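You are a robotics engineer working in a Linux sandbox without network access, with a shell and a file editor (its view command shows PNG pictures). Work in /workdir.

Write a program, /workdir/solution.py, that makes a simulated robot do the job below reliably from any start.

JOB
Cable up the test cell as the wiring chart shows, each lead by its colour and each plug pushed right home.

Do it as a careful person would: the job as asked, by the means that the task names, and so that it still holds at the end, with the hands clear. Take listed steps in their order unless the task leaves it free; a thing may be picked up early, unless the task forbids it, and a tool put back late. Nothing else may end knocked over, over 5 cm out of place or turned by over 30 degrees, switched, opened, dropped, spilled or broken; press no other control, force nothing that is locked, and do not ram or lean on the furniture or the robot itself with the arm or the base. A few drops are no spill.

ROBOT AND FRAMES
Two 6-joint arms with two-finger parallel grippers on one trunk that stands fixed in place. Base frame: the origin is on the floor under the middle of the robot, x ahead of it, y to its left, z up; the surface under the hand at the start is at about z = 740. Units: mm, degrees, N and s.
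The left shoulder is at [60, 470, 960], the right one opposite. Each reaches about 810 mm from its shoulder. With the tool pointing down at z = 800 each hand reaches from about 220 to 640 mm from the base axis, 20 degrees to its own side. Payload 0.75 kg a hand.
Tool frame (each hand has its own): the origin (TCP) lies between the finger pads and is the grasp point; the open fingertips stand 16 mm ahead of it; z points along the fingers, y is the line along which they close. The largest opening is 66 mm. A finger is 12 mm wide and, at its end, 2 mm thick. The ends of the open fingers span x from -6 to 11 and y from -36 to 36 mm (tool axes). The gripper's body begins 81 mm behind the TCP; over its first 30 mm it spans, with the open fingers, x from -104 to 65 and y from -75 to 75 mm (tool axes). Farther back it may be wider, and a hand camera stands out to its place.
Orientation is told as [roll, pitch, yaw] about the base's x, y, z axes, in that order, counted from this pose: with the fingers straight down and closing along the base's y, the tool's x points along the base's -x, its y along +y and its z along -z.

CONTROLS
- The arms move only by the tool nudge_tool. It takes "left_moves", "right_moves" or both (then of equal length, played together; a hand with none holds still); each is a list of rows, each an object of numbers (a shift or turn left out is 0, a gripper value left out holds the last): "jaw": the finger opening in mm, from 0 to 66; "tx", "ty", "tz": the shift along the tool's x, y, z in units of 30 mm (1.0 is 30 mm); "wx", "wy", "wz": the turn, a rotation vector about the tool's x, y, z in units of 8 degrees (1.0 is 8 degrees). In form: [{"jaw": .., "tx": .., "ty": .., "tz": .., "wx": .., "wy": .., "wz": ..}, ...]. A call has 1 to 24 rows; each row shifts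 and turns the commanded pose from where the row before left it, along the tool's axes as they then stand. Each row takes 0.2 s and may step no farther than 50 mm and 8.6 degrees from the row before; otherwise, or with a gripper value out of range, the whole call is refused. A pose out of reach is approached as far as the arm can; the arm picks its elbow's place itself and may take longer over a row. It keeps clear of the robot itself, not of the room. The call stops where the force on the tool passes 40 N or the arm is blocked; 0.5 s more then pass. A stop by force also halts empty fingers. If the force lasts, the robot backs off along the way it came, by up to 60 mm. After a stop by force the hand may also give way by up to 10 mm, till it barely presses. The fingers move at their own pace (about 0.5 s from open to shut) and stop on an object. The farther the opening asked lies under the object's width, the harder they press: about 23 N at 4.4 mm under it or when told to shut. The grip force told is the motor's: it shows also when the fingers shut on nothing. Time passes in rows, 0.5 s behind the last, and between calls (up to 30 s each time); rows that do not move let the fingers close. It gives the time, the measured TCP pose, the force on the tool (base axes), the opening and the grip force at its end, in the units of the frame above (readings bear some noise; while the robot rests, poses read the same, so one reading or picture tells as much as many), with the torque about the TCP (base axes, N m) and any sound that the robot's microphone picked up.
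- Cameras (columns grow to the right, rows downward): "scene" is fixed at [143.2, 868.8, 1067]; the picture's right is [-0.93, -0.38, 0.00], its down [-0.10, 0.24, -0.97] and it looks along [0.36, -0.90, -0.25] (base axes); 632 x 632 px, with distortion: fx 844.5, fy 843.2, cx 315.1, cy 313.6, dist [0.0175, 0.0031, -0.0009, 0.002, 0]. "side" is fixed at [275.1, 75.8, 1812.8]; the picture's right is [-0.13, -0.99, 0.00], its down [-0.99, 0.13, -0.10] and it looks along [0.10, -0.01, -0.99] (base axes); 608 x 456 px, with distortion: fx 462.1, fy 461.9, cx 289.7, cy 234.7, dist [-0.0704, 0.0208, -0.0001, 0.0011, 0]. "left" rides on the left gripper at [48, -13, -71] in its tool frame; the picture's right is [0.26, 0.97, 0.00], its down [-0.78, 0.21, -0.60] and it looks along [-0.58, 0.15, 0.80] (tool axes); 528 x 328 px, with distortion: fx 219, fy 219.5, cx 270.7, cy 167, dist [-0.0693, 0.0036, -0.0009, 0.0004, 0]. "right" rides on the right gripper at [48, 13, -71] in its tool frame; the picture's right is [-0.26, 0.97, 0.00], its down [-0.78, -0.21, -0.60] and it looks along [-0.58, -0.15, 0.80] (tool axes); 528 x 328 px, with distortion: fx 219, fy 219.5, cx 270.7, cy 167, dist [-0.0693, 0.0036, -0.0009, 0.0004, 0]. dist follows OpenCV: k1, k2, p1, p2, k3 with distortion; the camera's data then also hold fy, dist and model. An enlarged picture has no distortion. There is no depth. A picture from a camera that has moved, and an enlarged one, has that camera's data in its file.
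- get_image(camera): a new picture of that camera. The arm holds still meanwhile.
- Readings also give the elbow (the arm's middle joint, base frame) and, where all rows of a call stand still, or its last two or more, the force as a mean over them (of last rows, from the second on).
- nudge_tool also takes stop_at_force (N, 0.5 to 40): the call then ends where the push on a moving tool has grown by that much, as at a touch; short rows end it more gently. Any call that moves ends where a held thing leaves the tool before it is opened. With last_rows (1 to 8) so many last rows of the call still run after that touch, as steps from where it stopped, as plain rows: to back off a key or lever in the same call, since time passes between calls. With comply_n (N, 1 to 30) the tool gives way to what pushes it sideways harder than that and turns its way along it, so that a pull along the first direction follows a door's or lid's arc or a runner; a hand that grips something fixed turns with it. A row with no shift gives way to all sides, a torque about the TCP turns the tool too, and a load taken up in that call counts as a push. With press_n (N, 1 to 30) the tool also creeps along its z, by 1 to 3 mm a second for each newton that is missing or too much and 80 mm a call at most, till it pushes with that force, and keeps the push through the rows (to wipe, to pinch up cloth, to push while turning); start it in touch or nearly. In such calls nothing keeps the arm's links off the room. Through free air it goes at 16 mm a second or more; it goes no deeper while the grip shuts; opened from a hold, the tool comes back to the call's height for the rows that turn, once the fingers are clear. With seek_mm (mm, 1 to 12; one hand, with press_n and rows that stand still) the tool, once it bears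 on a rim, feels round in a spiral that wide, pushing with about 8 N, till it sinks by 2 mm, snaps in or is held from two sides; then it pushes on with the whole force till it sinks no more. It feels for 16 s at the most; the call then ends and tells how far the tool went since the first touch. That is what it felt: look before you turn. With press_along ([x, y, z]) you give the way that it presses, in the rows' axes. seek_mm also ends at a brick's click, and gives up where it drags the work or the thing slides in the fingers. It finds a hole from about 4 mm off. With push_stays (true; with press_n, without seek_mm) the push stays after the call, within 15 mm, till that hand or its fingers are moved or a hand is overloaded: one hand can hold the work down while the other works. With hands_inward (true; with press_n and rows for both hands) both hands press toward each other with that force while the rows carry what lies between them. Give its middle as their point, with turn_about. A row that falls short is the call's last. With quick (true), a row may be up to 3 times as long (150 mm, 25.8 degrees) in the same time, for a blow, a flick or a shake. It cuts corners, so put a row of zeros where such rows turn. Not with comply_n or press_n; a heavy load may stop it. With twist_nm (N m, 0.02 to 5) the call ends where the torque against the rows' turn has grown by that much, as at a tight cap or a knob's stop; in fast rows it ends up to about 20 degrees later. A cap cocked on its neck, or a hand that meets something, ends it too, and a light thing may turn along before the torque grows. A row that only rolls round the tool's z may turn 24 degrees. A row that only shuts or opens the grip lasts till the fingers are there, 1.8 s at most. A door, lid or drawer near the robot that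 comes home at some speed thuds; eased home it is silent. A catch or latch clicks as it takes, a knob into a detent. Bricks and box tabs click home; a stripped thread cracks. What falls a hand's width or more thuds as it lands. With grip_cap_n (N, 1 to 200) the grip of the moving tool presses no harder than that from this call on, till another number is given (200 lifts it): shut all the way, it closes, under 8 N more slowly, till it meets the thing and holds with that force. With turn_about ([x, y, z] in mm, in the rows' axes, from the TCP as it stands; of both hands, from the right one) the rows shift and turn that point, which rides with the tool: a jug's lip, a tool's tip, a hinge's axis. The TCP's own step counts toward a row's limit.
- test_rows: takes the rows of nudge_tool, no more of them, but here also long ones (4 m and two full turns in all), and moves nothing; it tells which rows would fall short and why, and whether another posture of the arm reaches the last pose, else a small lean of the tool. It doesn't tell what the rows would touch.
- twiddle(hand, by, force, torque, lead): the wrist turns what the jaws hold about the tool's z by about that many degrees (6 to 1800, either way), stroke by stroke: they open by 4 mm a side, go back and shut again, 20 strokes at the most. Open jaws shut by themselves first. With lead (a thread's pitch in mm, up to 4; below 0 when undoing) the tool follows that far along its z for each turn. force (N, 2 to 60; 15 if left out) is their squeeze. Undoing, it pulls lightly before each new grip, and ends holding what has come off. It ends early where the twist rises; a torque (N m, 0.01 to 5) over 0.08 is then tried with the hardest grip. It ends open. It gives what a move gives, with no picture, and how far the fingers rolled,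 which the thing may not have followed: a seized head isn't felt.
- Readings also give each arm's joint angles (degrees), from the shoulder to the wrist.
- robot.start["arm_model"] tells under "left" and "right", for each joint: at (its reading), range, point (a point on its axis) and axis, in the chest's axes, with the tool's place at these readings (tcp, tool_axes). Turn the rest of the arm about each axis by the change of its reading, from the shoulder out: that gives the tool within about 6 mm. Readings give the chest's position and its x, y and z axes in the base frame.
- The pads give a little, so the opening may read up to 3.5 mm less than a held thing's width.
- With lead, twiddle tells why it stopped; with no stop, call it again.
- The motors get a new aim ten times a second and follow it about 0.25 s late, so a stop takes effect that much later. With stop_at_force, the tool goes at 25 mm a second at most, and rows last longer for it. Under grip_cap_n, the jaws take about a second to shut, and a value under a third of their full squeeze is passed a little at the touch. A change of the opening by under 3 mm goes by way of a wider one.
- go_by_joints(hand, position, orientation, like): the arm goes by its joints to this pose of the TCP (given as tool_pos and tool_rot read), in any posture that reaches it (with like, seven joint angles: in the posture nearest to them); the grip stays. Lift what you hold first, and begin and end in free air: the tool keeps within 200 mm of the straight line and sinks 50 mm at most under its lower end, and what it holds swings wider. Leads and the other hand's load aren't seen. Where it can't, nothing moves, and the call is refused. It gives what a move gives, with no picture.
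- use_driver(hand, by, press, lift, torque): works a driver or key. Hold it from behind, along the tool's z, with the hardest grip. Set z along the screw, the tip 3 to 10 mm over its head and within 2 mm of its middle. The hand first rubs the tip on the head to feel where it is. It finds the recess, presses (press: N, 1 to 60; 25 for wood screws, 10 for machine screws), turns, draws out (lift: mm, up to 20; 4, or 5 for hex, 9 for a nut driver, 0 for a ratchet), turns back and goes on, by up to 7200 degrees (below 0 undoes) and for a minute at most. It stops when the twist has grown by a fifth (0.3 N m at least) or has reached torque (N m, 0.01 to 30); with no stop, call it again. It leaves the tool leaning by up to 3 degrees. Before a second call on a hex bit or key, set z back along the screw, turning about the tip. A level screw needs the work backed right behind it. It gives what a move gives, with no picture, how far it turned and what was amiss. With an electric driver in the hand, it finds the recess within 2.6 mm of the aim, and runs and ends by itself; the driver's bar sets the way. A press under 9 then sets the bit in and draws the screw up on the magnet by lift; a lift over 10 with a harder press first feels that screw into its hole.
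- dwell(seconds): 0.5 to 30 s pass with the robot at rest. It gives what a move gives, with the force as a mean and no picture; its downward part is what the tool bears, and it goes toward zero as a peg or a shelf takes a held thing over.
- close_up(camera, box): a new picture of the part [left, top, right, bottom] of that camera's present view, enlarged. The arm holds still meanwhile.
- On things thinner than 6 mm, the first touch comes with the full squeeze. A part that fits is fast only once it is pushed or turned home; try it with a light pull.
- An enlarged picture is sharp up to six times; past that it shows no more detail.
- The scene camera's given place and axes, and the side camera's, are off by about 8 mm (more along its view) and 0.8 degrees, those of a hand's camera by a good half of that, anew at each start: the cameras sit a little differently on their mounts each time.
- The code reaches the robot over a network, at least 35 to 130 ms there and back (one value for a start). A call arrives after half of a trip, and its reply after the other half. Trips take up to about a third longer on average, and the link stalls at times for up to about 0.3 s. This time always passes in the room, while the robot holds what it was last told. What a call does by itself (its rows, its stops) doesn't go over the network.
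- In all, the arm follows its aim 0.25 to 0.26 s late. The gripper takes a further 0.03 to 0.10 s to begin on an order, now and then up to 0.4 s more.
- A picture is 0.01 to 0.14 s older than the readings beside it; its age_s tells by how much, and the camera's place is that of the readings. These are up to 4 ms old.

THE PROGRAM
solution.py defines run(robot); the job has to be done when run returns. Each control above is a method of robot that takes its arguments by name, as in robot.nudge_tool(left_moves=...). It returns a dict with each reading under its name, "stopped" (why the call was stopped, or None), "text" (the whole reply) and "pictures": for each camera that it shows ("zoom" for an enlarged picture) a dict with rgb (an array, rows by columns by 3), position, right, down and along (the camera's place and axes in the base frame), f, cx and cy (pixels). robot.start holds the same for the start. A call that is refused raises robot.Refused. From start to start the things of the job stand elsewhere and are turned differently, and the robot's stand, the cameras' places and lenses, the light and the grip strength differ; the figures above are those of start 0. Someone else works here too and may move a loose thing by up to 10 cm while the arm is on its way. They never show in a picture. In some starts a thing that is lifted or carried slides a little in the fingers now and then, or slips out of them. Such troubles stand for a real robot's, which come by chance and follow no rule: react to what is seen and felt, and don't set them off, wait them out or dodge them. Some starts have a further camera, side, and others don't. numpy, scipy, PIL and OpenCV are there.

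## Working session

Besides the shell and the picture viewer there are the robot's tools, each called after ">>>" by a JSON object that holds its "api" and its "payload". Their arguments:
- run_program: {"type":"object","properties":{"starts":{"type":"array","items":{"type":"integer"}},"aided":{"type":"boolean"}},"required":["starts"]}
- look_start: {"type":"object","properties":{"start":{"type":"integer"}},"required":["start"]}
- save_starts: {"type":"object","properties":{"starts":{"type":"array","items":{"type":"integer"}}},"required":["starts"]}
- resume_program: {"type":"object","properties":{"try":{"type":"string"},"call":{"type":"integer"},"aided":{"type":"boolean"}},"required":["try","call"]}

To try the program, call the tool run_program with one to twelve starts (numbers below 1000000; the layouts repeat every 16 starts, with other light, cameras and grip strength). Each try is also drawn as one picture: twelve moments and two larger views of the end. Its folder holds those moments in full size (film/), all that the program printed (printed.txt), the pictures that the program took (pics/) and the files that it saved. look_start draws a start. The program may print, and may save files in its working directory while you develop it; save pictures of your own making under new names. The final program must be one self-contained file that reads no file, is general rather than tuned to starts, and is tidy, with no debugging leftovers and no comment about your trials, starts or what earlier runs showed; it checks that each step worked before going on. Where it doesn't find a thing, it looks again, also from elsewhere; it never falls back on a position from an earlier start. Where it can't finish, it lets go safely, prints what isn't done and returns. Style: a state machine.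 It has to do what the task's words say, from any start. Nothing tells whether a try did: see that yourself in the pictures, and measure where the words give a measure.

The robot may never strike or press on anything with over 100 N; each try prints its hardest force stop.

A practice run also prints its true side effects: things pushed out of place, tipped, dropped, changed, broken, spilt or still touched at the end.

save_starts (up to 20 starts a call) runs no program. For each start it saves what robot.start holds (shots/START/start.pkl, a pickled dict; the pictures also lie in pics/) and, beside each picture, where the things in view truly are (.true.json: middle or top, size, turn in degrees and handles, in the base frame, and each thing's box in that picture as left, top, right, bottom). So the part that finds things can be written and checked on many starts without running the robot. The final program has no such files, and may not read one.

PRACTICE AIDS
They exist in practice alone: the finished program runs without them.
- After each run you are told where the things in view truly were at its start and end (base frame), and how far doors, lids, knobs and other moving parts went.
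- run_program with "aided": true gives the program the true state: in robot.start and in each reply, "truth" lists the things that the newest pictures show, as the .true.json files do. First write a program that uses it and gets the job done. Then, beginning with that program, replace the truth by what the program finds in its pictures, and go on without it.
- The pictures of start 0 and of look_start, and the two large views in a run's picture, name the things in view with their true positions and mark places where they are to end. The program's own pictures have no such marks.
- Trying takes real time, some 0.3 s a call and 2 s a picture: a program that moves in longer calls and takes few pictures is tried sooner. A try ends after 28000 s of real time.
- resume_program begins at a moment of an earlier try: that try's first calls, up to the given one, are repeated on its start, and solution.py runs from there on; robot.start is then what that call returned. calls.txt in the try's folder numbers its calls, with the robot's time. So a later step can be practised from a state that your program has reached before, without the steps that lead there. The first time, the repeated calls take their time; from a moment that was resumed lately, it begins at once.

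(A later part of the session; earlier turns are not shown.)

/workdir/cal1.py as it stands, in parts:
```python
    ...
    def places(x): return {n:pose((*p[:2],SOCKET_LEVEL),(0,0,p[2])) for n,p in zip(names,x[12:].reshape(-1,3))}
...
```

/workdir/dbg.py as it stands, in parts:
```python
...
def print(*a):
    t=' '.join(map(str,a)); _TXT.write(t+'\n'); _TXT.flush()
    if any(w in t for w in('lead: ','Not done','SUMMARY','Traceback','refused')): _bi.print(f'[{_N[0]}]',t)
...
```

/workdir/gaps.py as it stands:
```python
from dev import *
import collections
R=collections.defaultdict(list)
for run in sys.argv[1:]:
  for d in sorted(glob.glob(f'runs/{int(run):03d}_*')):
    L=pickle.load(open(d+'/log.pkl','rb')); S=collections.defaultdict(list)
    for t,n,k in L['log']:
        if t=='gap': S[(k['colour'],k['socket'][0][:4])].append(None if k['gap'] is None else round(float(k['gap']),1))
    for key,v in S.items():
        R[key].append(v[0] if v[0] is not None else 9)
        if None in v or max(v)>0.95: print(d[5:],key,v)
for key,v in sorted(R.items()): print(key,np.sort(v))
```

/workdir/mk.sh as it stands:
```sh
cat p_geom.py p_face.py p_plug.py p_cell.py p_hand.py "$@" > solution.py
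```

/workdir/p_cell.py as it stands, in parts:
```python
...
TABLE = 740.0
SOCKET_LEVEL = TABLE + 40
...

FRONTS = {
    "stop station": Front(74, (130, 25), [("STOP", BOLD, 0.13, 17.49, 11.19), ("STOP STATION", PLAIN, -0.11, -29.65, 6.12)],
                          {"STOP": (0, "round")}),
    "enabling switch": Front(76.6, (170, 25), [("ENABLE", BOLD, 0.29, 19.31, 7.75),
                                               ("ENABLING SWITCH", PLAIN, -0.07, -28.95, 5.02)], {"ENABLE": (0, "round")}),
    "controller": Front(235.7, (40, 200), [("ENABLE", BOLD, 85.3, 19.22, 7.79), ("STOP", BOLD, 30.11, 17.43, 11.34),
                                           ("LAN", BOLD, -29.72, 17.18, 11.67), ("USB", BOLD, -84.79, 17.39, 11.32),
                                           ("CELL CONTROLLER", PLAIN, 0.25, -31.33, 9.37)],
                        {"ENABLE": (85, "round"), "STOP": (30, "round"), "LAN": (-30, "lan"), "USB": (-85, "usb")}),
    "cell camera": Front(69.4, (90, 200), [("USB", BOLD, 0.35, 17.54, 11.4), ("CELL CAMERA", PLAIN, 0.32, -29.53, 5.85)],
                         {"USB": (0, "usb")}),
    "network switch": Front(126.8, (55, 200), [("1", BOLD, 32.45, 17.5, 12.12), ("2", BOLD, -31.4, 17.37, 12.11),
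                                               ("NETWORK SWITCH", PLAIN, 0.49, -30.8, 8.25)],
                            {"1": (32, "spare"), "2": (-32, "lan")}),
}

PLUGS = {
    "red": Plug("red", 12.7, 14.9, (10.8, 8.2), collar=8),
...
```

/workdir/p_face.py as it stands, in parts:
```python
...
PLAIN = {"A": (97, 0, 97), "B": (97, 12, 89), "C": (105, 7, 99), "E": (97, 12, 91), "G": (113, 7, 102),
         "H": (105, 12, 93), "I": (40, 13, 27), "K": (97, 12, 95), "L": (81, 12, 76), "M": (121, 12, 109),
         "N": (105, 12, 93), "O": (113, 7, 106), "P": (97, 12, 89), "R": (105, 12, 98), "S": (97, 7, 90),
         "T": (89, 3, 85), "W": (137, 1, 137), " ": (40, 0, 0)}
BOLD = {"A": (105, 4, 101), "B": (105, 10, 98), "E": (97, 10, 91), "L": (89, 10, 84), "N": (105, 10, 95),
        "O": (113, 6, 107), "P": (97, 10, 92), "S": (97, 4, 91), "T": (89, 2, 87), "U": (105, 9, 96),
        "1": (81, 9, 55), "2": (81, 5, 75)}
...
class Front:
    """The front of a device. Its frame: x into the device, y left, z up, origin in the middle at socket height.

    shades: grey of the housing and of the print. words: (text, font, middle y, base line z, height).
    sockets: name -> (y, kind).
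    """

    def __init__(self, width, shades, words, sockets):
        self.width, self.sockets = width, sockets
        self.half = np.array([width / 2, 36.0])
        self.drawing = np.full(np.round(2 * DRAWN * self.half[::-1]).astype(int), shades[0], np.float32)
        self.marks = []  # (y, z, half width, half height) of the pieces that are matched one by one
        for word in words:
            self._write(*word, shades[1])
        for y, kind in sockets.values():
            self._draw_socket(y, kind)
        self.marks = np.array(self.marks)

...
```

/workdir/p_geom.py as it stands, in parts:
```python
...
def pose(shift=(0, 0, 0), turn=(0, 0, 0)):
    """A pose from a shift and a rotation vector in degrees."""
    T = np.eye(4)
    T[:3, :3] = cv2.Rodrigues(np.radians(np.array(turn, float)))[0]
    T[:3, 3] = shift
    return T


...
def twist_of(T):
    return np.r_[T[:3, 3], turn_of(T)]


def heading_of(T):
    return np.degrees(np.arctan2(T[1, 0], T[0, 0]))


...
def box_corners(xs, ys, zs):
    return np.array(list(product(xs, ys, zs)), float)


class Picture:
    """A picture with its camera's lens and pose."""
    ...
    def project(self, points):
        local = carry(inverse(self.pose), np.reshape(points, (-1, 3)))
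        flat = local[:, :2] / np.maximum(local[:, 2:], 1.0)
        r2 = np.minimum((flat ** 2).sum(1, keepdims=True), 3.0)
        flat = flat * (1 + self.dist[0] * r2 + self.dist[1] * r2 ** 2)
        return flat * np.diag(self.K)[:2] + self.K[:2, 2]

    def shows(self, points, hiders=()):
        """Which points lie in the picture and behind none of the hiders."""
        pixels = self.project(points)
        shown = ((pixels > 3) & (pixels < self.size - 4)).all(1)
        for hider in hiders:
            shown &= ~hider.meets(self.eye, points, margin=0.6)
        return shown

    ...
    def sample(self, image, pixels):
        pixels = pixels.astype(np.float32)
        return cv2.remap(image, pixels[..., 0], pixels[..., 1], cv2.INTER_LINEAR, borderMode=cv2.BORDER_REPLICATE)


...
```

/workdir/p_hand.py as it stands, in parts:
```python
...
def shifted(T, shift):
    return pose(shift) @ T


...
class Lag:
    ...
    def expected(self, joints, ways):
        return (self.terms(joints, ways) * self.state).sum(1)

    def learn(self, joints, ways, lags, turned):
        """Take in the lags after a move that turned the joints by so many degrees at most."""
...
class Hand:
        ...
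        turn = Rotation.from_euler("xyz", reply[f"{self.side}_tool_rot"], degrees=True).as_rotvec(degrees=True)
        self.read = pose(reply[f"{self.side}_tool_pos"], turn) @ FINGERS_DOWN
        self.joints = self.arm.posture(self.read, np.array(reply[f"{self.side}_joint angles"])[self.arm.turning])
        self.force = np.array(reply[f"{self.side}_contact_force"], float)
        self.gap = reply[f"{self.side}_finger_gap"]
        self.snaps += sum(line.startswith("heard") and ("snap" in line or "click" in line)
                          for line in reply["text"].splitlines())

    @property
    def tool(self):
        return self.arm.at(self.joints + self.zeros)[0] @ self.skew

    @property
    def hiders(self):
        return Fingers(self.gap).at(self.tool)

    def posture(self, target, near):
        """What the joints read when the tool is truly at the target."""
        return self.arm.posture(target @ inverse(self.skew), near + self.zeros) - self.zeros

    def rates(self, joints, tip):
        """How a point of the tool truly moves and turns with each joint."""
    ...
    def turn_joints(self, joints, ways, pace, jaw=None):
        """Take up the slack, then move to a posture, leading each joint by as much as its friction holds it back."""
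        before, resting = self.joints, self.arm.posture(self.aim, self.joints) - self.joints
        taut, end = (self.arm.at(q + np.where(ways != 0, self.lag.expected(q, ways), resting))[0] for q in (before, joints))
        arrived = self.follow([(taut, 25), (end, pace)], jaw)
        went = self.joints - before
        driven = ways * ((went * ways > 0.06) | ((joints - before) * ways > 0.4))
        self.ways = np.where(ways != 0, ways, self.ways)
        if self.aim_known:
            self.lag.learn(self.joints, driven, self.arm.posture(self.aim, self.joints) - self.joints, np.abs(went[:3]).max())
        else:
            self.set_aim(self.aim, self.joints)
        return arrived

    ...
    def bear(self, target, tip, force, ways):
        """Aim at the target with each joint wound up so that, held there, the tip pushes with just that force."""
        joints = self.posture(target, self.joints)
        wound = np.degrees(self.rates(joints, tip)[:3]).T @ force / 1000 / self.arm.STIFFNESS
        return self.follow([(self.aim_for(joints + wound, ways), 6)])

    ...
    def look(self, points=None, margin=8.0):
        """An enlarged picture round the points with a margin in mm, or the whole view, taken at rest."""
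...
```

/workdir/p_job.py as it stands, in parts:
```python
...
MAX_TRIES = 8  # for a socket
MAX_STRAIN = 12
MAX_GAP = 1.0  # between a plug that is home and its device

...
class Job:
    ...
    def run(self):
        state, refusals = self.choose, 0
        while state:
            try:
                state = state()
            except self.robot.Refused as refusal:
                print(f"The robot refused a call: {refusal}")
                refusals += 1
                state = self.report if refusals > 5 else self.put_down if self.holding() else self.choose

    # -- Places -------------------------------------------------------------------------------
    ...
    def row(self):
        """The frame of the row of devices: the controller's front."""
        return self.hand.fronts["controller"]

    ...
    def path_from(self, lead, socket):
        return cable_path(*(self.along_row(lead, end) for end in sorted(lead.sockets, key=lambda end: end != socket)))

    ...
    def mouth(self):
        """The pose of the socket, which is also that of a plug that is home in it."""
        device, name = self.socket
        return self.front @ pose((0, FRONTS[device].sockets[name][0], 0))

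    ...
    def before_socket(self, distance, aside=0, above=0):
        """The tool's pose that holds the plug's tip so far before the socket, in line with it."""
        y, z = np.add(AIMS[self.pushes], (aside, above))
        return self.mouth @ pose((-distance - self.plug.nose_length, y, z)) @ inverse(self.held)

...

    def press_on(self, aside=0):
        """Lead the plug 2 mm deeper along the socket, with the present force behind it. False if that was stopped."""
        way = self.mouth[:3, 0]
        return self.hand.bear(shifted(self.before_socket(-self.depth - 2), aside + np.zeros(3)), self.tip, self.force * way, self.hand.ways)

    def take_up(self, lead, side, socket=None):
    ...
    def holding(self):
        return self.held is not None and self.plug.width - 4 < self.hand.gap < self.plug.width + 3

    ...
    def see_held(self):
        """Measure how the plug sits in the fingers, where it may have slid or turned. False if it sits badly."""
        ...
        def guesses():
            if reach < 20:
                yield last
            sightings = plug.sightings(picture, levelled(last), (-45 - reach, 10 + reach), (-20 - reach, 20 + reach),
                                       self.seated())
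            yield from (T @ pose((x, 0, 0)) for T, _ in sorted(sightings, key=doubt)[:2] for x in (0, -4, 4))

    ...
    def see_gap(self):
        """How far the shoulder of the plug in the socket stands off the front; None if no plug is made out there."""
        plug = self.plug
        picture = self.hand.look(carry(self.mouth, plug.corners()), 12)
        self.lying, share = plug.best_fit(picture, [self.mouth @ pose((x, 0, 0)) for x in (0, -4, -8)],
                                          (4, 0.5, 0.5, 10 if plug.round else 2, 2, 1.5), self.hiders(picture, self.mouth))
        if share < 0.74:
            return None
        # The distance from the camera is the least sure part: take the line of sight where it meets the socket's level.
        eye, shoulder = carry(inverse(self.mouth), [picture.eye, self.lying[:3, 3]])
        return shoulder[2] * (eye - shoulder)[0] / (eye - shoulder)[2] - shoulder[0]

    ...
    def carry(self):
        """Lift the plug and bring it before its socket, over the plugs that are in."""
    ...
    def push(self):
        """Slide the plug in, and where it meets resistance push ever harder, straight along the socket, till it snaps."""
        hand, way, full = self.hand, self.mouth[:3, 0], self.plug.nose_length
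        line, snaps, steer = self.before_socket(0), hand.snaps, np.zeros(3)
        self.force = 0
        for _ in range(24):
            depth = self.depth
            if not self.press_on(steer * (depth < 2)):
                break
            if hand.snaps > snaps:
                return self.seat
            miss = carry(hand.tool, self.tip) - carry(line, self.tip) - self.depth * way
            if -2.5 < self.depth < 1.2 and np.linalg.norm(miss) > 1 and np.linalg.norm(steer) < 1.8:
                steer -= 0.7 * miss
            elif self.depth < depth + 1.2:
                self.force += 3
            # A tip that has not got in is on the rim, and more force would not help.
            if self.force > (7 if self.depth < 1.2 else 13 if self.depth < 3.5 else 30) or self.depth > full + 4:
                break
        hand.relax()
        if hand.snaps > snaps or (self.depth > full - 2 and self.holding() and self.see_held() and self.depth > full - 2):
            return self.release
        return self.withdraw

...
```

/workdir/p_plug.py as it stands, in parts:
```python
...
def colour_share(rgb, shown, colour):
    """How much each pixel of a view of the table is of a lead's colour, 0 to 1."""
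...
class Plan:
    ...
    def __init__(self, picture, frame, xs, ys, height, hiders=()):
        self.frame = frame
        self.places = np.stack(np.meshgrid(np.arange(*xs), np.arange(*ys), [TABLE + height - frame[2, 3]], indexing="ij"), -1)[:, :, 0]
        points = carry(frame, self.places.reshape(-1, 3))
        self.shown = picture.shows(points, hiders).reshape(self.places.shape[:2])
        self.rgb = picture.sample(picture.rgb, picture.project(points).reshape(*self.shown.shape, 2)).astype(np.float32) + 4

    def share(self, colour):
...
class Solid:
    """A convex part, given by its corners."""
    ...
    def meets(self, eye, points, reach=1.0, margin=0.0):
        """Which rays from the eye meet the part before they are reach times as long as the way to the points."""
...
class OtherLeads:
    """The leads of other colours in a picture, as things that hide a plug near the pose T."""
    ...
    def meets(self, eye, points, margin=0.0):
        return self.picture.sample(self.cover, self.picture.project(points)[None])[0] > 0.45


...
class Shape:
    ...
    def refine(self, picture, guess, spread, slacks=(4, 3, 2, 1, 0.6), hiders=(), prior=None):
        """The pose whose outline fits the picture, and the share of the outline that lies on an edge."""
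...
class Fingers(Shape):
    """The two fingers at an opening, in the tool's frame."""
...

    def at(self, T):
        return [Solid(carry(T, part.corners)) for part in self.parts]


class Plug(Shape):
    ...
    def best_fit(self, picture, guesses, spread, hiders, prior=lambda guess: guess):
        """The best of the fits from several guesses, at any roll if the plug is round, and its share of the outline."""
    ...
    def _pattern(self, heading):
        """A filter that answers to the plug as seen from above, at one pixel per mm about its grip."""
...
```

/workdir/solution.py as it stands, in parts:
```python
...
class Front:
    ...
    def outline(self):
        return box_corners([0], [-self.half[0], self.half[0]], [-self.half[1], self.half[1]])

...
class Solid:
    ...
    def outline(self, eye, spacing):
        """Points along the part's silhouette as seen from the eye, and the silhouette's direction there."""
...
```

```bash
cd /workdir; sh mk.sh p_job.py; awk 'length>120 {print FILENAME":"FNR": "length": "$0}' p_geom.py p_face.py p_plug.py p_cell.py p_hand.py p_job.py; sed -n '/def survey/,/def find/p' p_job.py | head -45
```

```text
p_plug.py:37: 135:         self.places = np.stack(np.meshgrid(np.arange(*xs), np.arange(*ys), [TABLE + height - frame[2, 3]], indexing="ij"), -1)[:, :, 0]
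p_plug.py:40: 124:         self.rgb = picture.sample(picture.rgb, picture.project(points).reshape(*self.shown.shape, 2)).astype(np.float32) + 4
p_plug.py:43: 129:         return colour_share(self.rgb, self.shown, colour) if self.shown.mean() > 0.02 else np.zeros(self.shown.shape, np.float32)
p_plug.py:286: 121:         answers = np.array([cv2.filter2D(share, -1, self._pattern(h), borderType=cv2.BORDER_CONSTANT) for h in headings])
p_cell.py:11: 124:     "stop station": Front(74, (130, 25), [("STOP", BOLD, 0.13, 17.49, 11.19), ("STOP STATION", PLAIN, -0.11, -29.65, 6.12)],
p_cell.py:14: 123:                                                ("ENABLING SWITCH", PLAIN, -0.07, -28.95, 5.02)], {"ENABLE": (0, "round")}),
p_cell.py:19: 121:     "cell camera": Front(69.4, (90, 200), [("USB", BOLD, 0.35, 17.54, 11.4), ("CELL CAMERA", PLAIN, 0.32, -29.53, 5.85)],
p_cell.py:45: 122:     """How a cable lies between two sockets at these places along the row: points (x, y) of its half next to the first."""
p_hand.py:206: 124:         taut, end = (self.arm.at(q + np.where(ways != 0, self.lag.expected(q, ways), resting))[0] for q in (before, joints))
p_hand.py:212: 126:             self.lag.learn(self.joints, driven, self.arm.posture(self.aim, self.joints) - self.joints, np.abs(went[:3]).max())
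p_hand.py:229: 124:         ways = np.where((np.abs(rates) * np.linalg.norm(J[:3], axis=0) > 0.1) | (self.ways == 0), np.sign(rates), self.ways)
p_hand.py:269: 121:             picture = Picture(self.robot.close_up(camera=self.side, box=[int(edge) for edge in box])["pictures"]["zoom"])
p_hand.py:280: 122:         seen, share = Fingers(self.gap).refine(picture, self.tool, (6, 6, 6, 0.2, 0.2, 0.2), (12, 10, 7, 5, 3, 2, 1, 0.6))
p_hand.py:286: 121:         """Fit the arm's errors to sightings of upright fronts, (name, joints, pose from the tool); gives their poses."""
p_hand.py:290: 121:             places = {name: pose((*p[:2], SOCKET_LEVEL), (0, 0, p[2])) for name, p in zip(latest, x[12:].reshape(-1, 3))}
p_hand.py:299: 121:         start = np.concatenate([self.zeros, twist_of(self.skew), *((*T[:2, 3], heading_of(T)) for T in latest.values())])
p_job.py:142: 121:                         options.append((0.6 * here + there + (abs(tilt - 22) + abs(swivel) + 1.3 * abs(lean)) / 3, grip))
p_job.py:163: 140:         return self.hand.bear(shifted(self.before_socket(-self.depth - 2), aside + np.zeros(3)), self.tip, self.force * way, self.hand.ways)
p_job.py:230: 123:         seen, share = plug.best_fit(picture, guesses, (4, 0.5, 4, 8 if plug.round else 3, 8, 1.5), self.hiders(picture, T))
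p_job.py:255: 125:         seen, share = plug.best_fit(picture, guesses(), (6, 6, 4, 10 if plug.round else 4, 3, 8), self.hiders(picture, last),
p_job.py:266: 123:                                           (4, 0.5, 0.5, 10 if plug.round else 2, 2, 1.5), self.hiders(picture, self.mouth))
p_job.py:294: 121:                 path = np.concatenate([self.path_from(lead, end) for end in lead.sockets if end in self.home | {socket}])
p_job.py:345: 125:                 picture = hand.look(carry(rough["controller"], box_corners([0], hand.out * np.array([120, 470]), [-45, 45])))
p_job.py:411: 127:             flanks = box_corners(plug.GRIP + np.arange(-8, 9, 4), np.outer((-1, 1), plug.width / 2 + np.arange(2, 14, 2)).flat,
p_job.py:413: 124:             crowded = OtherLeads(hand.picture, plug.colour, self.lying).meets(None, carry(self.lying, flanks)).mean() > 0.08
p_job.py:508: 122:         """Slide the plug in, and where it meets resistance push ever harder, straight along the socket, till it snaps."""
p_job.py:527: 122:         if hand.snaps > snaps or (self.depth > full - 2 and self.holding() and self.see_held() and self.depth > full - 2):
    def survey(self):
        """Find the fingertips and the fronts of this hand's devices, and from them the arm's own error."""
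        hand = self.hand
        for y in (200, 260, 140):
            hand.swing(tool_pose((330, hand.out * y, 910), 0, 0))
            hand.set_jaw(66)
            if hand.find_fingertips():
                break
        else:
            return self.search_failed("the camera does not show the fingertips")
        sightings, rough = [], {}

        def record(device, guess, slack):
            seen = self.see_front(device, guess, slack)
            if seen is not None:
                sightings.append((device, hand.joints, inverse(hand.tool) @ seen))
                rough.update(hand.calibrate(sightings))
            return seen is not None

        for x, y in ((310, 40), (270, -30), (350, 120)):
            self.travel(tool_pose((x, hand.out * y, 890), 52, 0))
            ahead = pose((x + 225, 0, SOCKET_LEVEL))
            picture = hand.look(carry(ahead, box_corners([-60, 60], [-190, 190], [-40, 40])))
            guess, score = FRONTS["controller"].search(picture, ahead, (90, 130, 35), (-20, -10, 0, 10, 20))
            if score > 0.3 and record("controller", guess, 8):
                break
        else:
            return self.search_failed("the controller is not to be seen")

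        devices = [device for lead in WIRING if lead.side == hand.side for device, _ in lead.sockets[1:]]
        for y, back in ((260, 170), (190, 210), (340, 190)):
            missing = [device for device in devices if device not in rough]
            if missing:
                self.travel(rough["controller"] @ tool_pose((-back, hand.out * y, 135), 35, 0))
                picture = hand.look(carry(rough["controller"], box_corners([0], hand.out * np.array([120, 470]), [-45, 45])))
                for device in missing:
                    picture.pose = hand.tool @ hand.mount
                    beside = rough["controller"] @ pose((0, hand.out * 310, 0))
                    guess, score = FRONTS[device].search(picture, beside, (30, 160, 30), (-6, 0, 6))
                    if score > 0.4:
                        record(device, guess, 8)

        # The last looks are taken from close by, in the posture for plugging in.
        far = len(sightings)
        for device in sorted(rough, key=lambda name: -hand.out * rough[name][1, 3]):
```

```bash
cd /workdir; mkdir -p bak031; cp p_*.py bak031/; python3 - <<'E'
def edit(f,pairs):
    s=open(f).read()
    for a,b in pairs:
        assert s.count(a)==1,(f,a,s.count(a))
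        s=s.replace(a,b)
    open(f,'w').write(s)
edit('p_plug.py',[
('''        self.frame = frame
        self.places = np.stack(np.meshgrid(np.arange(*xs), np.arange(*ys), [TABLE + height - frame[2, 3]], indexing="ij"), -1)[:, :, 0]
        points = carry(frame, self.places.reshape(-1, 3))
        self.shown = picture.shows(points, hiders).reshape(self.places.shape[:2])
        self.rgb = picture.sample(picture.rgb, picture.project(points).reshape(*self.shown.shape, 2)).astype(np.float32) + 4
''','''        x, y = np.meshgrid(np.arange(*xs), np.arange(*ys), indexing="ij")
        self.places = np.dstack([x, y, np.full(x.shape, TABLE + height - frame[2, 3])])
        points = carry(frame, self.places.reshape(-1, 3))
        self.shown = picture.shows(points, hiders).reshape(x.shape)
        self.rgb = picture.sample(picture.rgb, picture.project(points).reshape(*x.shape, 2)).astype(np.float32) + 4
'''),
('''        return colour_share(self.rgb, self.shown, colour) if self.shown.mean() > 0.02 else np.zeros(self.shown.shape, np.float32)
''','''        if self.shown.mean() <= 0.02:
            return np.zeros(self.shown.shape, np.float32)
        return colour_share(self.rgb, self.shown, colour)
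'''),
('''        answers = np.array([cv2.filter2D(share, -1, self._pattern(h), borderType=cv2.BORDER_CONSTANT) for h in headings])
''','''        answers = np.array([cv2.filter2D(share, -1, self._pattern(heading), borderType=cv2.BORDER_CONSTANT)
                            for heading in headings])
'''),
])
s=open('p_cell.py').read()
old=s[s.index('FRONTS = {'):s.index('PLUGS = {')]
edit('p_cell.py',[(old,'''FRONTS = {
    "stop station": Front(74, (130, 25), {"STOP": (0, "round")}, [
        ("STOP", BOLD, 0.13, 17.49, 11.19), ("STOP STATION", PLAIN, -0.11, -29.65, 6.12)]),
    "enabling switch": Front(76.6, (170, 25), {"ENABLE": (0, "round")}, [
        ("ENABLE", BOLD, 0.29, 19.31, 7.75), ("ENABLING SWITCH", PLAIN, -0.07, -28.95, 5.02)]),
    "controller": Front(235.7, (40, 200), {
        "ENABLE": (85, "round"), "STOP": (30, "round"), "LAN": (-30, "lan"), "USB": (-85, "usb")}, [
        ("ENABLE", BOLD, 85.3, 19.22, 7.79), ("STOP", BOLD, 30.11, 17.43, 11.34), ("LAN", BOLD, -29.72, 17.18, 11.67),
        ("USB", BOLD, -84.79, 17.39, 11.32), ("CELL CONTROLLER", PLAIN, 0.25, -31.33, 9.37)]),
    "cell camera": Front(69.4, (90, 200), {"USB": (0, "usb")}, [
        ("USB", BOLD, 0.35, 17.54, 11.4), ("CELL CAMERA", PLAIN, 0.32, -29.53, 5.85)]),
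    "network switch": Front(126.8, (55, 200), {"1": (32, "spare"), "2": (-32, "lan")}, [
        ("1", BOLD, 32.45, 17.5, 12.12), ("2", BOLD, -31.4, 17.37, 12.11),
        ("NETWORK SWITCH", PLAIN, 0.49, -30.8, 8.25)]),
}

'''),
('''    """How a cable lies between two sockets at these places along the row: points (x, y) of its half next to the first."""''',
'''    """How a cable lies between sockets at two places along the row: points (x, y) of its half next to the first."""'''),
])
edit('p_face.py',[
('''    shades: grey of the housing and of the print. words: (text, font, middle y, base line z, height).
    sockets: name -> (y, kind).
''','''    shades: grey of the housing and of the print. sockets: name -> (y, kind).
    words: (text, font, middle y, base line z, height).
'''),
('def __init__(self, width, shades, words, sockets):','def __init__(self, width, shades, sockets, words):'),
('''        self.width, self.sockets = width, sockets
''','''        self.sockets = sockets
'''),
])
edit('p_hand.py',[
('''        taut, end = (self.arm.at(q + np.where(ways != 0, self.lag.expected(q, ways), resting))[0] for q in (before, joints))
''','''        taut, end = (self.arm.at(angles + np.where(ways != 0, self.lag.expected(angles, ways), resting))[0]
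                     for angles in (before, joints))
'''),
('''        before, resting = self.joints, self.arm.posture(self.aim, self.joints) - self.joints
''','''        before, resting = self.joints, self.lags
'''),
('''            self.lag.learn(self.joints, driven, self.arm.posture(self.aim, self.joints) - self.joints, np.abs(went[:3]).max())
''','''            self.lag.learn(self.joints, driven, self.lags, np.abs(went[:3]).max())
'''),
('''    def posture(self, target, near):''','''    @property
    def lags(self):
        """How far each joint is behind its command."""
        return self.arm.posture(self.aim, self.joints) - self.joints

    def posture(self, target, near):'''),
('''        ways = np.where((np.abs(rates) * np.linalg.norm(J[:3], axis=0) > 0.1) | (self.ways == 0), np.sign(rates), self.ways)
''','''        needed = np.abs(rates) * np.linalg.norm(J[:3], axis=0) > 0.1
        ways = np.where(needed | (self.ways == 0), np.sign(rates), self.ways)
'''),
('''            picture = Picture(self.robot.close_up(camera=self.side, box=[int(edge) for edge in box])["pictures"]["zoom"])
''','''            picture = Picture(self.robot.close_up(camera=self.side, box=box.astype(int).tolist())["pictures"]["zoom"])
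'''),
('''        seen, share = Fingers(self.gap).refine(picture, self.tool, (6, 6, 6, 0.2, 0.2, 0.2), (12, 10, 7, 5, 3, 2, 1, 0.6))
''','''        spread, slacks = (6, 6, 6, 0.2, 0.2, 0.2), (12, 10, 7, 5, 3, 2, 1, 0.6)
        seen, share = Fingers(self.gap).refine(picture, self.tool, spread, slacks)
'''),
('''        """Fit the arm's errors to sightings of upright fronts, (name, joints, pose from the tool); gives their poses."""''',
'''        """Fit the arm's errors to sightings of upright fronts: (name, joints, pose from the tool). Gives the poses."""'''),
('''            places = {name: pose((*p[:2], SOCKET_LEVEL), (0, 0, p[2])) for name, p in zip(latest, x[12:].reshape(-1, 3))}
            return x[:6], pose(x[6:9], x[9:12]), places
''','''            places = [pose((*place[:2], SOCKET_LEVEL), (0, 0, place[2])) for place in x[12:].reshape(-1, 3)]
            return x[:6], pose(x[6:9], x[9:12]), dict(zip(latest, places))
'''),
('''        start = np.concatenate([self.zeros, twist_of(self.skew), *((*T[:2, 3], heading_of(T)) for T in latest.values())])
''','''        start = np.r_[self.zeros, twist_of(self.skew), np.ravel([(*T[:2, 3], heading_of(T)) for T in latest.values()])]
'''),
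])
edit('p_job.py',[
('''                        options.append((0.6 * here + there + (abs(tilt - 22) + abs(swivel) + 1.3 * abs(lean)) / 3, grip))
''','''                        oddness = (abs(tilt - 22) + abs(swivel) + 1.3 * abs(lean)) / 3
                        options.append((0.6 * here + there + oddness, grip))
'''),
('''    def press_on(self, aside=0):
        """Lead the plug 2 mm deeper along the socket, with the present force behind it. False if that was stopped."""
        way = self.mouth[:3, 0]
        return self.hand.bear(shifted(self.before_socket(-self.depth - 2), aside + np.zeros(3)), self.tip, self.force * way, self.hand.ways)
''','''    def press_on(self, aside=(0, 0, 0)):
        """Lead the plug 2 mm deeper along the socket, with the present force behind it. False if that was stopped."""
        target = shifted(self.before_socket(-self.depth - 2), aside)
        return self.hand.bear(target, self.tip, self.force * self.mouth[:3, 0], self.hand.ways)
'''),
('''        seen, share = plug.best_fit(picture, guesses, (4, 0.5, 4, 8 if plug.round else 3, 8, 1.5), self.hiders(picture, T))
''','''        spread = (4, 0.5, 4, 8 if plug.round else 3, 8, 1.5)
        seen, share = plug.best_fit(picture, guesses, spread, self.hiders(picture, T))
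'''),
('''        seen, share = plug.best_fit(picture, guesses(), (6, 6, 4, 10 if plug.round else 4, 3, 8), self.hiders(picture, last),
''','''        spread = (6, 6, 4, 10 if plug.round else 4, 3, 8)
        seen, share = plug.best_fit(picture, guesses(), spread, self.hiders(picture, last),
'''),
('''        self.lying, share = plug.best_fit(picture, [self.mouth @ pose((x, 0, 0)) for x in (0, -4, -8)],
                                          (4, 0.5, 0.5, 10 if plug.round else 2, 2, 1.5), self.hiders(picture, self.mouth))
''','''        guesses = [self.mouth @ pose((x, 0, 0)) for x in (0, -4, -8)]
        spread = (4, 0.5, 0.5, 10 if plug.round else 2, 2, 1.5)
        self.lying, share = plug.best_fit(picture, guesses, spread, self.hiders(picture, self.mouth))
'''),
('''                path = np.concatenate([self.path_from(lead, end) for end in lead.sockets if end in self.home | {socket}])
''','''                path = np.vstack([self.path_from(lead, end) for end in lead.sockets if end in self.home | {socket}])
'''),
('''                picture = hand.look(carry(rough["controller"], box_corners([0], hand.out * np.array([120, 470]), [-45, 45])))
''','''                stretch = box_corners([0], [hand.out * 120, hand.out * 470], [-45, 45])
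                picture = hand.look(carry(rough["controller"], stretch))
'''),
('''            flanks = box_corners(plug.GRIP + np.arange(-8, 9, 4), np.outer((-1, 1), plug.width / 2 + np.arange(2, 14, 2)).flat,
                                 [4 - plug.height / 2])
            crowded = OtherLeads(hand.picture, plug.colour, self.lying).meets(None, carry(self.lying, flanks)).mean() > 0.08
''','''            others = OtherLeads(hand.picture, plug.colour, self.lying)
            crowded = others.meets(hand.picture.eye, carry(self.lying, plug.flanks())).mean() > 0.08
'''),
('''        """Slide the plug in, and where it meets resistance push ever harder, straight along the socket, till it snaps."""''',
'''        """Slide the plug in and, where it meets resistance, push ever harder along the socket till it snaps."""'''),
('''        if hand.snaps > snaps or (self.depth > full - 2 and self.holding() and self.see_held() and self.depth > full - 2):
            return self.release
        return self.withdraw
''','''        if hand.snaps > snaps:
            return self.release
        # No snap was heard: the depth decides, once it is seen that the plug has not slid back in the fingers.
        if self.depth > full - 2 and self.holding() and self.see_held() and self.depth > full - 2:
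            return self.release
        return self.withdraw
'''),
('''        state, refusals = self.choose, 0
        while state:
            try:
                state = state()
            except self.robot.Refused as refusal:
                print(f"The robot refused a call: {refusal}")
                refusals += 1
                state = self.report if refusals > 5 else self.put_down if self.holding() else self.choose
''','''        state, faults = self.choose, 0
        while state:
            try:
                state = state()
            except (self.robot.Refused, cv2.error, ValueError) as fault:
                print(f"The step '{state.__name__}' broke off: {fault}")
                faults += 1
                if self.holding() and faults < MAX_FAULTS + 3:
                    state = self.put_down
                else:
                    state = self.choose if faults < MAX_FAULTS else self.report
'''),
('''MAX_STRAIN = 12
''','''MAX_FAULTS = 6  # refused calls and pictures that cannot be worked out
MAX_STRAIN = 12  # degrees outside an arm's easy range
'''),
])
edit('p_plug.py',[('''    def at(self, T):
        return [Solid(carry(T, part.corners)) for part in self.coloured + self.bare + [self.cord]]
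''','''    def flanks(self):
        """Points on both sides of the plug, where the fingers come down."""
        aside = self.width / 2 + np.arange(2, 14, 2)
        return box_corners(self.GRIP + np.arange(-8, 9, 4), np.r_[-aside, aside], [4 - self.height / 2])

    def at(self, T):
        return [Solid(carry(T, part.corners)) for part in self.coloured + self.bare + [self.cord]]
''')])
E
awk 'length>120 {print FILENAME":"FNR": "length": "$0}' p_geom.py p_face.py p_plug.py p_cell.py p_hand.py p_job.py; grep -n "\.width" p_face.py p_job.py p_hand.py | grep -v plug | head; grep -n "\.frame" p_*.py | grep -v _0 | grep -v old
cat > hand_inj.py <<'E'

# fault injection: the other hand first carries an inner plug well over to its own side
_MOVED=set(); _oapp=Job.approach; _ospot=Job.free_spot; _FAR=[0]
def _napp(self):
    if self.lead.colour in('white','green') and self.socket[0]=='controller' and self.lead.colour not in _MOVED and not _MOVED:
        _MOVED.add(self.lead.colour); _FAR[0]=-self.hand.out*125; print('INJECT lead: carried off')
        return self.hand_over
    return _oapp(self)
_napp.__name__='approach'; Job.approach=_napp
def _nspot(self,y):
    if _FAR[0] and self.helping: return self.row@pose((-135,_FAR[0],TABLE+self.plug.height/2-SOCKET_LEVEL))
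    return _ospot(self,y)
Job.free_spot=_nspot
_olet=Job.let_go
def _nlet(self):
    _FAR[0]=0; return _olet(self)
_nlet.__name__='let_go'; Job.let_go=_nlet
E
sh mk.sh p_job.py dbg.py hand_inj.py; python3 -c "import solution"; rm -f log.txt
```

```text
(no output)
```

>>> {"api": "run_program", "payload": {"starts": [0,3,7,8]}}

```text
start 0: the program ran to its end; ended at 583 s after 422 calls; force stops 0; side effects: none; picture: runs/032_start0/film.png
truly, at the start (base frame, mm): red lead middle [357.0, 366.0, 743.0]; red plug middle [487.0, 315.0, 747.0], turned -130.0 degrees; red plug middle [429.0, 246.0, 747.0], turned -130.0 degrees; green lead middle [361.0, 183.0, 743.0]; green plug middle [500.0, 170.0, 747.0], turned -114.0 degrees; green plug middle [464.0, 88.0, 747.0], turned -114.0 degrees; white lead middle [326.0, -5.0, 743.0]; white plug middle [466.0, 1.0, 746.0], turned -106.0 degrees; white plug middle [441.0, -85.0, 746.0], turned -106.0 degrees; yellow lead middle [278.0, -182.0, 743.0]; yellow plug middle [410.0, -228.0, 746.0], turned -128.0 degrees; yellow plug middle [355.0, -299.0, 746.0], turned -128.0 degrees
truly, at the end (base frame, mm): red lead middle [426.0, 192.0, 758.0]; red plug middle [566.0, 326.0, 780.0], turned -98.0 degrees; red plug middle [522.0, 24.0, 780.0], turned -98.0 degrees; green lead middle [408.0, 146.0, 756.0]; green plug middle [547.0, 197.0, 780.0], turned -97.0 degrees; green plug middle [530.0, 79.0, 780.0], turned -98.0 degrees; white lead middle [370.0, -115.0, 755.0]; white plug middle [506.0, -89.0, 780.0], turned -98.0 degrees; white plug middle [490.0, -203.0, 780.0], turned -98.0 degrees; yellow lead middle [380.0, -195.0, 758.0]; yellow plug middle [514.0, -35.0, 780.0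], turned -98.0 degrees; yellow plug middle [465.0, -378.0, 780.0], turned -98.0 degrees
[104] INJECT lead: carried off
[104] green lead: the plug lies out of reach
[422] SUMMARY home 8 picks 9 pushes 9 calls 422 real 687 cpu 42

start 3: the program ran to its end; ended at 604 s after 454 calls; force stops 0; side effects: none; picture: runs/032_start3/film.png
truly, at the start (base frame, mm): red lead middle [343.0, 380.0, 743.0]; red plug middle [479.0, 345.0, 747.0], turned -123.0 degrees; red plug middle [430.0, 270.0, 747.0], turned -123.0 degrees; green lead middle [322.0, 156.0, 743.0]; green plug middle [455.0, 199.0, 747.0], turned -91.0 degrees; green plug middle [454.0, 109.0, 747.0], turned -91.0 degrees; white lead middle [256.0, -60.0, 743.0]; white plug middle [373.0, 18.0, 746.0], turned -75.0 degrees; white plug middle [396.0, -69.0, 746.0], turned -75.0 degrees; yellow lead middle [271.0, -342.0, 743.0]; yellow plug middle [378.0, -251.0, 746.0], turned -68.0 degrees; yellow plug middle [411.0, -334.0, 746.0], turned -68.0 degrees
truly, at the end (base frame, mm): red lead middle [425.0, 191.0, 758.0]; red plug middle [566.0, 327.0, 780.0], turned -98.0 degrees; red plug middle [522.0, 25.0, 780.0], turned -98.0 degrees; green lead middle [409.0, 149.0, 755.0]; green plug middle [547.0, 198.0, 780.0], turned -98.0 degrees; green plug middle [530.0, 79.0, 780.0], turned -98.0 degrees; white lead middle [367.0, -134.0, 756.0]; white plug middle [506.0, -89.0, 780.0], turned -98.0 degrees; white plug middle [490.0, -203.0, 780.0], turned -98.0 degrees; yellow lead middle [378.0, -193.0, 758.0]; yellow plug middle [514.0, -35.0, 780.0], turned -98.0 degrees; yellow plug middle [465.0, -378.0, 780.0], turned -98.0 degrees
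[122] INJECT lead: carried off
[122] green lead: the plug lies out of reach
[454] SUMMARY home 8 picks 9 pushes 11 calls 454 real 711 cpu 42

start 7: the program ran to its end; ended at 597 s after 416 calls; force stops 0; side effects: none; picture: runs/032_start7/film.png
truly, at the start (base frame, mm): red lead middle [363.0, 340.0, 743.0]; red plug middle [503.0, 329.0, 747.0], turned -113.0 degrees; red plug middle [467.0, 246.0, 747.0], turned -113.0 degrees; green lead middle [340.0, 102.0, 743.0]; green plug middle [452.0, 186.0, 747.0], turned -72.0 degrees; green plug middle [480.0, 100.0, 747.0], turned -72.0 degrees; white lead middle [290.0, -119.0, 743.0]; white plug middle [432.0, -114.0, 746.0], turned -108.0 degrees; white plug middle [405.0, -199.0, 747.0], turned -109.0 degrees; yellow lead middle [266.0, -209.0, 744.0]; yellow plug middle [398.0, -256.0, 746.0], turned -128.0 degrees; yellow plug middle [343.0, -327.0, 746.0], turned -128.0 degrees
truly, at the end (base frame, mm): red lead middle [424.0, 190.0, 758.0]; red plug middle [566.0, 326.0, 780.0], turned -97.0 degrees; red plug middle [522.0, 24.0, 780.0], turned -98.0 degrees; green lead middle [409.0, 146.0, 755.0]; green plug middle [548.0, 198.0, 780.0], turned -98.0 degrees; green plug middle [530.0, 79.0, 780.0], turned -98.0 degrees; white lead middle [408.0, -75.0, 761.0]; white plug middle [506.0, -89.0, 780.0], turned -98.0 degrees; white plug middle [490.0, -203.0, 780.0], turned -99.0 degrees; yellow lead middle [380.0, -200.0, 760.0]; yellow plug middle [514.0, -35.0, 780.0], turned -98.0 degrees; yellow plug middle [465.0, -378.0, 780.0], turned -98.0 degrees
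[63] INJECT lead: carried off
[416] SUMMARY home 8 picks 9 pushes 8 calls 416 real 697 cpu 45

start 8: the program ran to its end; ended at 654 s after 460 calls; force stops 0; side effects: none; picture: runs/032_start8/film.png
truly, at the start (base frame, mm): red lead middle [325.0, 325.0, 743.0]; red plug middle [453.0, 381.0, 747.0], turned -85.0 degrees; red plug middle [461.0, 291.0, 747.0], turned -85.0 degrees; green lead middle [307.0, 79.0, 745.0]; green plug middle [443.0, 109.0, 747.0], turned -95.0 degrees; green plug middle [435.0, 20.0, 747.0], turned -98.0 degrees; white lead middle [315.0, -45.0, 743.0]; white plug middle [455.0, -45.0, 746.0], turned -108.0 degrees; white plug middle [427.0, -130.0, 746.0], turned -108.0 degrees; yellow lead middle [276.0, -299.0, 743.0]; yellow plug middle [378.0, -203.0, 746.0], turned -66.0 degrees; yellow plug middle [416.0, -285.0, 746.0], turned -66.0 degrees
truly, at the end (base frame, mm): red lead middle [421.0, 188.0, 757.0]; red plug middle [566.0, 326.0, 780.0], turned -98.0 degrees; red plug middle [522.0, 25.0, 780.0], turned -98.0 degrees; green lead middle [427.0, 189.0, 757.0]; green plug middle [547.0, 197.0, 781.0], turned -97.0 degrees; green plug middle [530.0, 79.0, 780.0], turned -98.0 degrees; white lead middle [372.0, -113.0, 755.0]; white plug middle [506.0, -89.0, 780.0], turned -98.0 degrees; white plug middle [490.0, -203.0, 779.0], turned -98.0 degrees; yellow lead middle [380.0, -193.0, 759.0]; yellow plug middle [514.0, -35.0, 780.0], turned -98.0 degrees; yellow plug middle [465.0, -378.0, 780.0], turned -98.0 degrees
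[74] yellow lead: the plug sits askew in the fingers
[160] INJECT lead: carried off
[410] white lead: the plug is not right home
[460] SUMMARY home 8 picks 10 pushes 9 calls 460 real 732 cpu 44
```

```bash
cd /workdir; ls runs | tail -6; for s in 7 8; do echo == $s; grep -A75 INJECT runs/032_start$s/log.txt | grep -E "^\[|lead: |sightings|grip|to \[" | cut -c1-150 | head -48; done; python3 gaps.py 32 | head -5
```

```text
031_start60
031_start61
032_start0
032_start3
032_start7
032_start8
== 7
INJECT lead: carried off
[63] hand_over white  t=82.2
[64] approach white ('controller', 'USB') t=42.2
   grip Grip(tilt=29, swivel=-12, lean=-8, height=5.833333333333333)
   [66] sightings [([-62.0, -124.0], -10, 1.28)]
   grip Grip(tilt=29, swivel=-12, lean=-8, height=5.833333333333333)
[66] grasp white  t=90.4
   [67] step to [ 422. -111.  785.] miss [-0.84  1.26 -0.8   0.46 -0.13 -0.26] F [-8.3 13.3  3. ] 32.9
   [69] step to [ 421. -111.  773.] miss [-0.52 -0.73  1.76 -0.16  0.29  0.45] F [-5.1  7.9  3.4] 32.9
   [70] adv to [ 421. -111.  761.] miss [ 0.   -0.13  0.4  -0.28  0.23  0.34] F [-3.   4.8  3.3] 32.9
[72] carry white  t=99.9
   [73] step to [ 421. -112.  800.] miss [ -1.25   4.4  -10.55   1.05   0.4    0.15] F [ 0.8 -1.7 -3.7] 16.1
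[73] put_down white  t=101.9
   [75] step to [391. 136. 807.] miss [ 3.99 -4.58  1.17 -0.59 -0.14 -0.23] F [ 3.9 -6.6 -4.6] 16.0
   [76] step to [391. 136. 765.] miss [ 1.74 -3.81  2.79 -0.44 -0.23 -0.39] F [-0.2 -0.5  2.5] 16.0
[76] let_go white  t=113.3
[77] choose white  t=114.8
[80] find white  t=84.5
   [82] sightings [([-84.0, -216.0], -30, 1.21)]
   [84] sightings [([-133.0, 132.0], 40, 1.27)]
[84] choose white  t=126.8
[84] approach white ('controller', 'USB') t=126.8
   grip Grip(tilt=29, swivel=12, lean=8, height=5.833333333333333)
   [86] sightings [([-131.0, 137.0], 40, 1.27)]
   grip Grip(tilt=29, swivel=24, lean=8, height=8.333333333333334)
[86] grasp white  t=131.8
   [87] step to [399. 130. 786.] miss [-0.    0.23 -1.09  0.27  0.05 -0.22] F [ -8.1 -13.3   3.2] 30.1
   [89] step to [399. 131. 775.] miss [ 1.27 -1.46  0.24 -0.28 -0.29 -0.1 ] F [ -5.  -11.2   4.1] 30.1
   [90] adv to [399. 131. 763.] miss [ 3.15  0.7   2.26  0.07 -0.67 -0.07] F [-1.1 -4.2  2.2] 30.1
   [92] step to [399. 131. 763.] miss [ 1.73 -1.14  2.74  0.08 -0.05 -0.23] F [ 9.3 16.6 -5.6] 30.1
   [94] step to [399. 131. 763.] miss [ 1.84 -0.59 -0.35 -0.1   0.05 -0.03] F [ -7.6 -11.4   3.3] 30.1
[96] carry white  t=145.1
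   [97] step to [401. 131. 820.] miss [-1.18 -0.01 -3.   -0.18  0.27  0.04] F [ 2.1  4.3 -4.6] 16.2
   [98] step to [422. -76. 820.] miss [-0.73  2.58 -0.55  0.6   0.39  0.38] F [ 4.1  8.7 -5.6] 16.2
[98] sight white  t=152.9
[101] align white  t=155.1
[108] push white ('controller', 'USB') t=164.1
[121] seat white  t=179.6
== 8
INJECT lead: carried off
[160] hand_over green  t=222.7
[161] approach green ('controller', 'ENABLE') t=166.8
   grip Grip(tilt=22, swivel=0, lean=8, height=5.833333333333333)
   [163] sightings [([-79.0, 7.0], -20, 1.28), ([-133.0, 21.0], 170, 0.84)]
   grip Grip(tilt=22, swivel=0, lean=8, height=5.833333333333333)
[163] grasp green  t=229.7
   [164] step to [434.  14. 785.] miss [ 0.58 -1.   -2.51 -0.05  0.    0.4 ] F [ -7.3 -13.2   2.8] 25.8
   [166] step to [433.  15. 775.] miss [ 0.08 -0.55 -0.63 -0.04 -0.29 -0.32] F [ -7.6 -13.3   2.4] 25.8
   [167] adv to [433.  15. 763.] miss [ 0.47  1.09  1.04  0.16 -0.17 -0.16] F [-5.8 -9.2  2.4] 25.8
[169] carry green  t=238.2
   [170] step to [434.  17. 820.] miss [-0.27 -0.16 -2.8  -0.17  0.43 -0.16] F [ 1.   0.8 -5.1] 11.9
[170] put_down green  t=240.8
   [171] step to [ 360. -114.  808.] miss [ 0.07  0.42  1.11  0.19 -0.11 -0.11] F [ 4.3  8.7 -4.4] 11.9
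   [172] step to [ 360. -114.  766.] miss [-0.67 -2.74 -1.35 -0.28  0.23  0.14] F [-2.7 -4.1  1.7] 11.9
[172] let_go green  t=249.2
[173] choose green  t=250.5
[176] find green  t=224.8
   [178] sightings [([-135.0, -139.0], -60, 1.26)]
[178] choose green  t=260.6
[178] approach green ('controller', 'ENABLE') t=260.6
   grip Grip(tilt=29, swivel=0, lean=0, height=4.5)
   [180] sightings [([-135.0, -142.0], -60, 1.26), ([-158.0, -91.0], 110, 0.87)]
   grip Grip(tilt=22, swivel=0, lean=0, height=7.0)
[180] grasp green  t=265.3
   [181] step to [ 359. -102.  786.] miss [ 0.    1.6  -0.78  0.2  -0.24  0.17] F [-6.7 12.9  2.1] 19.6
   [183] step to [ 359. -102.  777.] miss [ 0.48 -0.74  0.53 -0.01  0.08  0.17] F [-7.8 13.2  2.2] 19.6
   [184] adv to [ 359. -102.  765.] miss [ 1.49 -2.85  4.21 -0.29 -0.05  0.18] F [ 0.8 -3.3  2.1] 19.6
   [186] step to [ 359. -102.  765.] miss [ 0.24  0.01  0.73  0.17 -0.15 -0.  ] F [  7.6 -15.3  -5.4] 19.6
[188] carry green  t=276.6
   [189] step to [ 359. -102.  820.] miss [-1.05  0.77 -0.73  0.51  0.34 -0.17] F [ 1.9 -2.  -5.2] 11.8
   [190] step to [442.  91. 820.] miss [-1.51  1.58 -1.03  0.36  0.19 -0.04] F [ 5.3 -7.1 -4.3] 11.8
[190] sight green  t=284.1
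[193] align green  t=286.5
[200] push green ('controller', 'ENABLE') t=295.3
[210] seat green  t=306.1
[212] release green  t=310.1
   [214] step to [504.  82. 843.] miss [ 0.14  0.13  0.75 -0.    0.01 -0.02] F [ 8.9 -8.5 -3.4] 30.9
[214] choose green  t=314.1
[214] approach red ('controller', 'STOP') t=314.1
   grip Grip(tilt=22, swivel=0, lean=0, height=4.5)
032_start8 ('white', 'cell') [1.2, 0.8]
('green', 'cont') [-0.1  0.1  0.3  0.4]
('green', 'enab') [0.2 0.3 0.3 0.3]
('red', 'cont') [0.3 0.6 0.6 0.6]
('red', 'stop') [0.1 0.2 0.2 0.3]
```

```bash
cd /workdir; python3 - <<'E'
s=open('p_geom.py').read()
if not s.startswith('"""'):
    s='''"""Cable up the test cell: both plugs of each lead go into the sockets that the wiring chart gives for its colour.

Each hand finds the devices on its side by the lettering of their fronts, and the plugs by their colour and outline.
A plug is taken from the table, measured in the fingers, lined up with its socket and pushed till it has snapped in
and goes no deeper. At the end every plug is looked at, and pushed again if it stands off its device.
"""

'''+s
    open('p_geom.py','w').write(s)
E
sh mk.sh p_job.py; python3 - <<'E'
import ast,re,collections
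src=open('/workdir/solution.py').read(); t=ast.parse(src)
words=collections.Counter(re.findall(r'[A-Za-z_]\w*',src))
names=set()
for n in ast.walk(t):
    if isinstance(n,(ast.FunctionDef,ast.ClassDef)): names.add(n.name)
    if isinstance(n,ast.Name) and isinstance(n.ctx,ast.Store): names.add(n.id)
    if isinstance(n,ast.Attribute) and isinstance(n.ctx,ast.Store): names.add(n.attr)
    if isinstance(n,ast.alias): names.add(n.asname or n.name)
    if isinstance(n,ast.arg): names.add(n.arg)
print('once:',[n for n in names if words[n]<2])
for f in ast.walk(t):
    if isinstance(f,ast.FunctionDef):
        st={n.id for n in ast.walk(f) if isinstance(n,ast.Name) and isinstance(n.ctx,ast.Store)}|{a.arg for a in f.args.args}
        ld={n.id for n in ast.walk(f) if isinstance(n,ast.Name) and isinstance(n.ctx,ast.Load)}
        if st-ld-{'_','self'}: print(f.name,st-ld-{'_','self'})
stored={n.attr for n in ast.walk(t) if isinstance(n,ast.Attribute) and isinstance(n.ctx,ast.Store)}
loaded={n.attr for n in ast.walk(t) if isinstance(n,ast.Attribute) and isinstance(n.ctx,ast.Load)}
print('attrs never read',stored-loaded)
print(len(src.splitlines()),max(map(len,src.splitlines())))
E
grep -nE "open\(|pickle|truth|trial|start [0-9]|debug|print\(" solution.py; python3 -c "import solution"
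```

```text
once: []
meets {'margin', 'eye'}
outline {'eye'}
attrs never read set()
1610 120
1030:                print(f"The step '{state.__name__}' broke off: {fault}")
1160:        print(f"{self.lead.colour} lead: {what}")
1605:                print(f"Not done: the {lead.colour} lead is not home in socket {name} of the {device}.")
```

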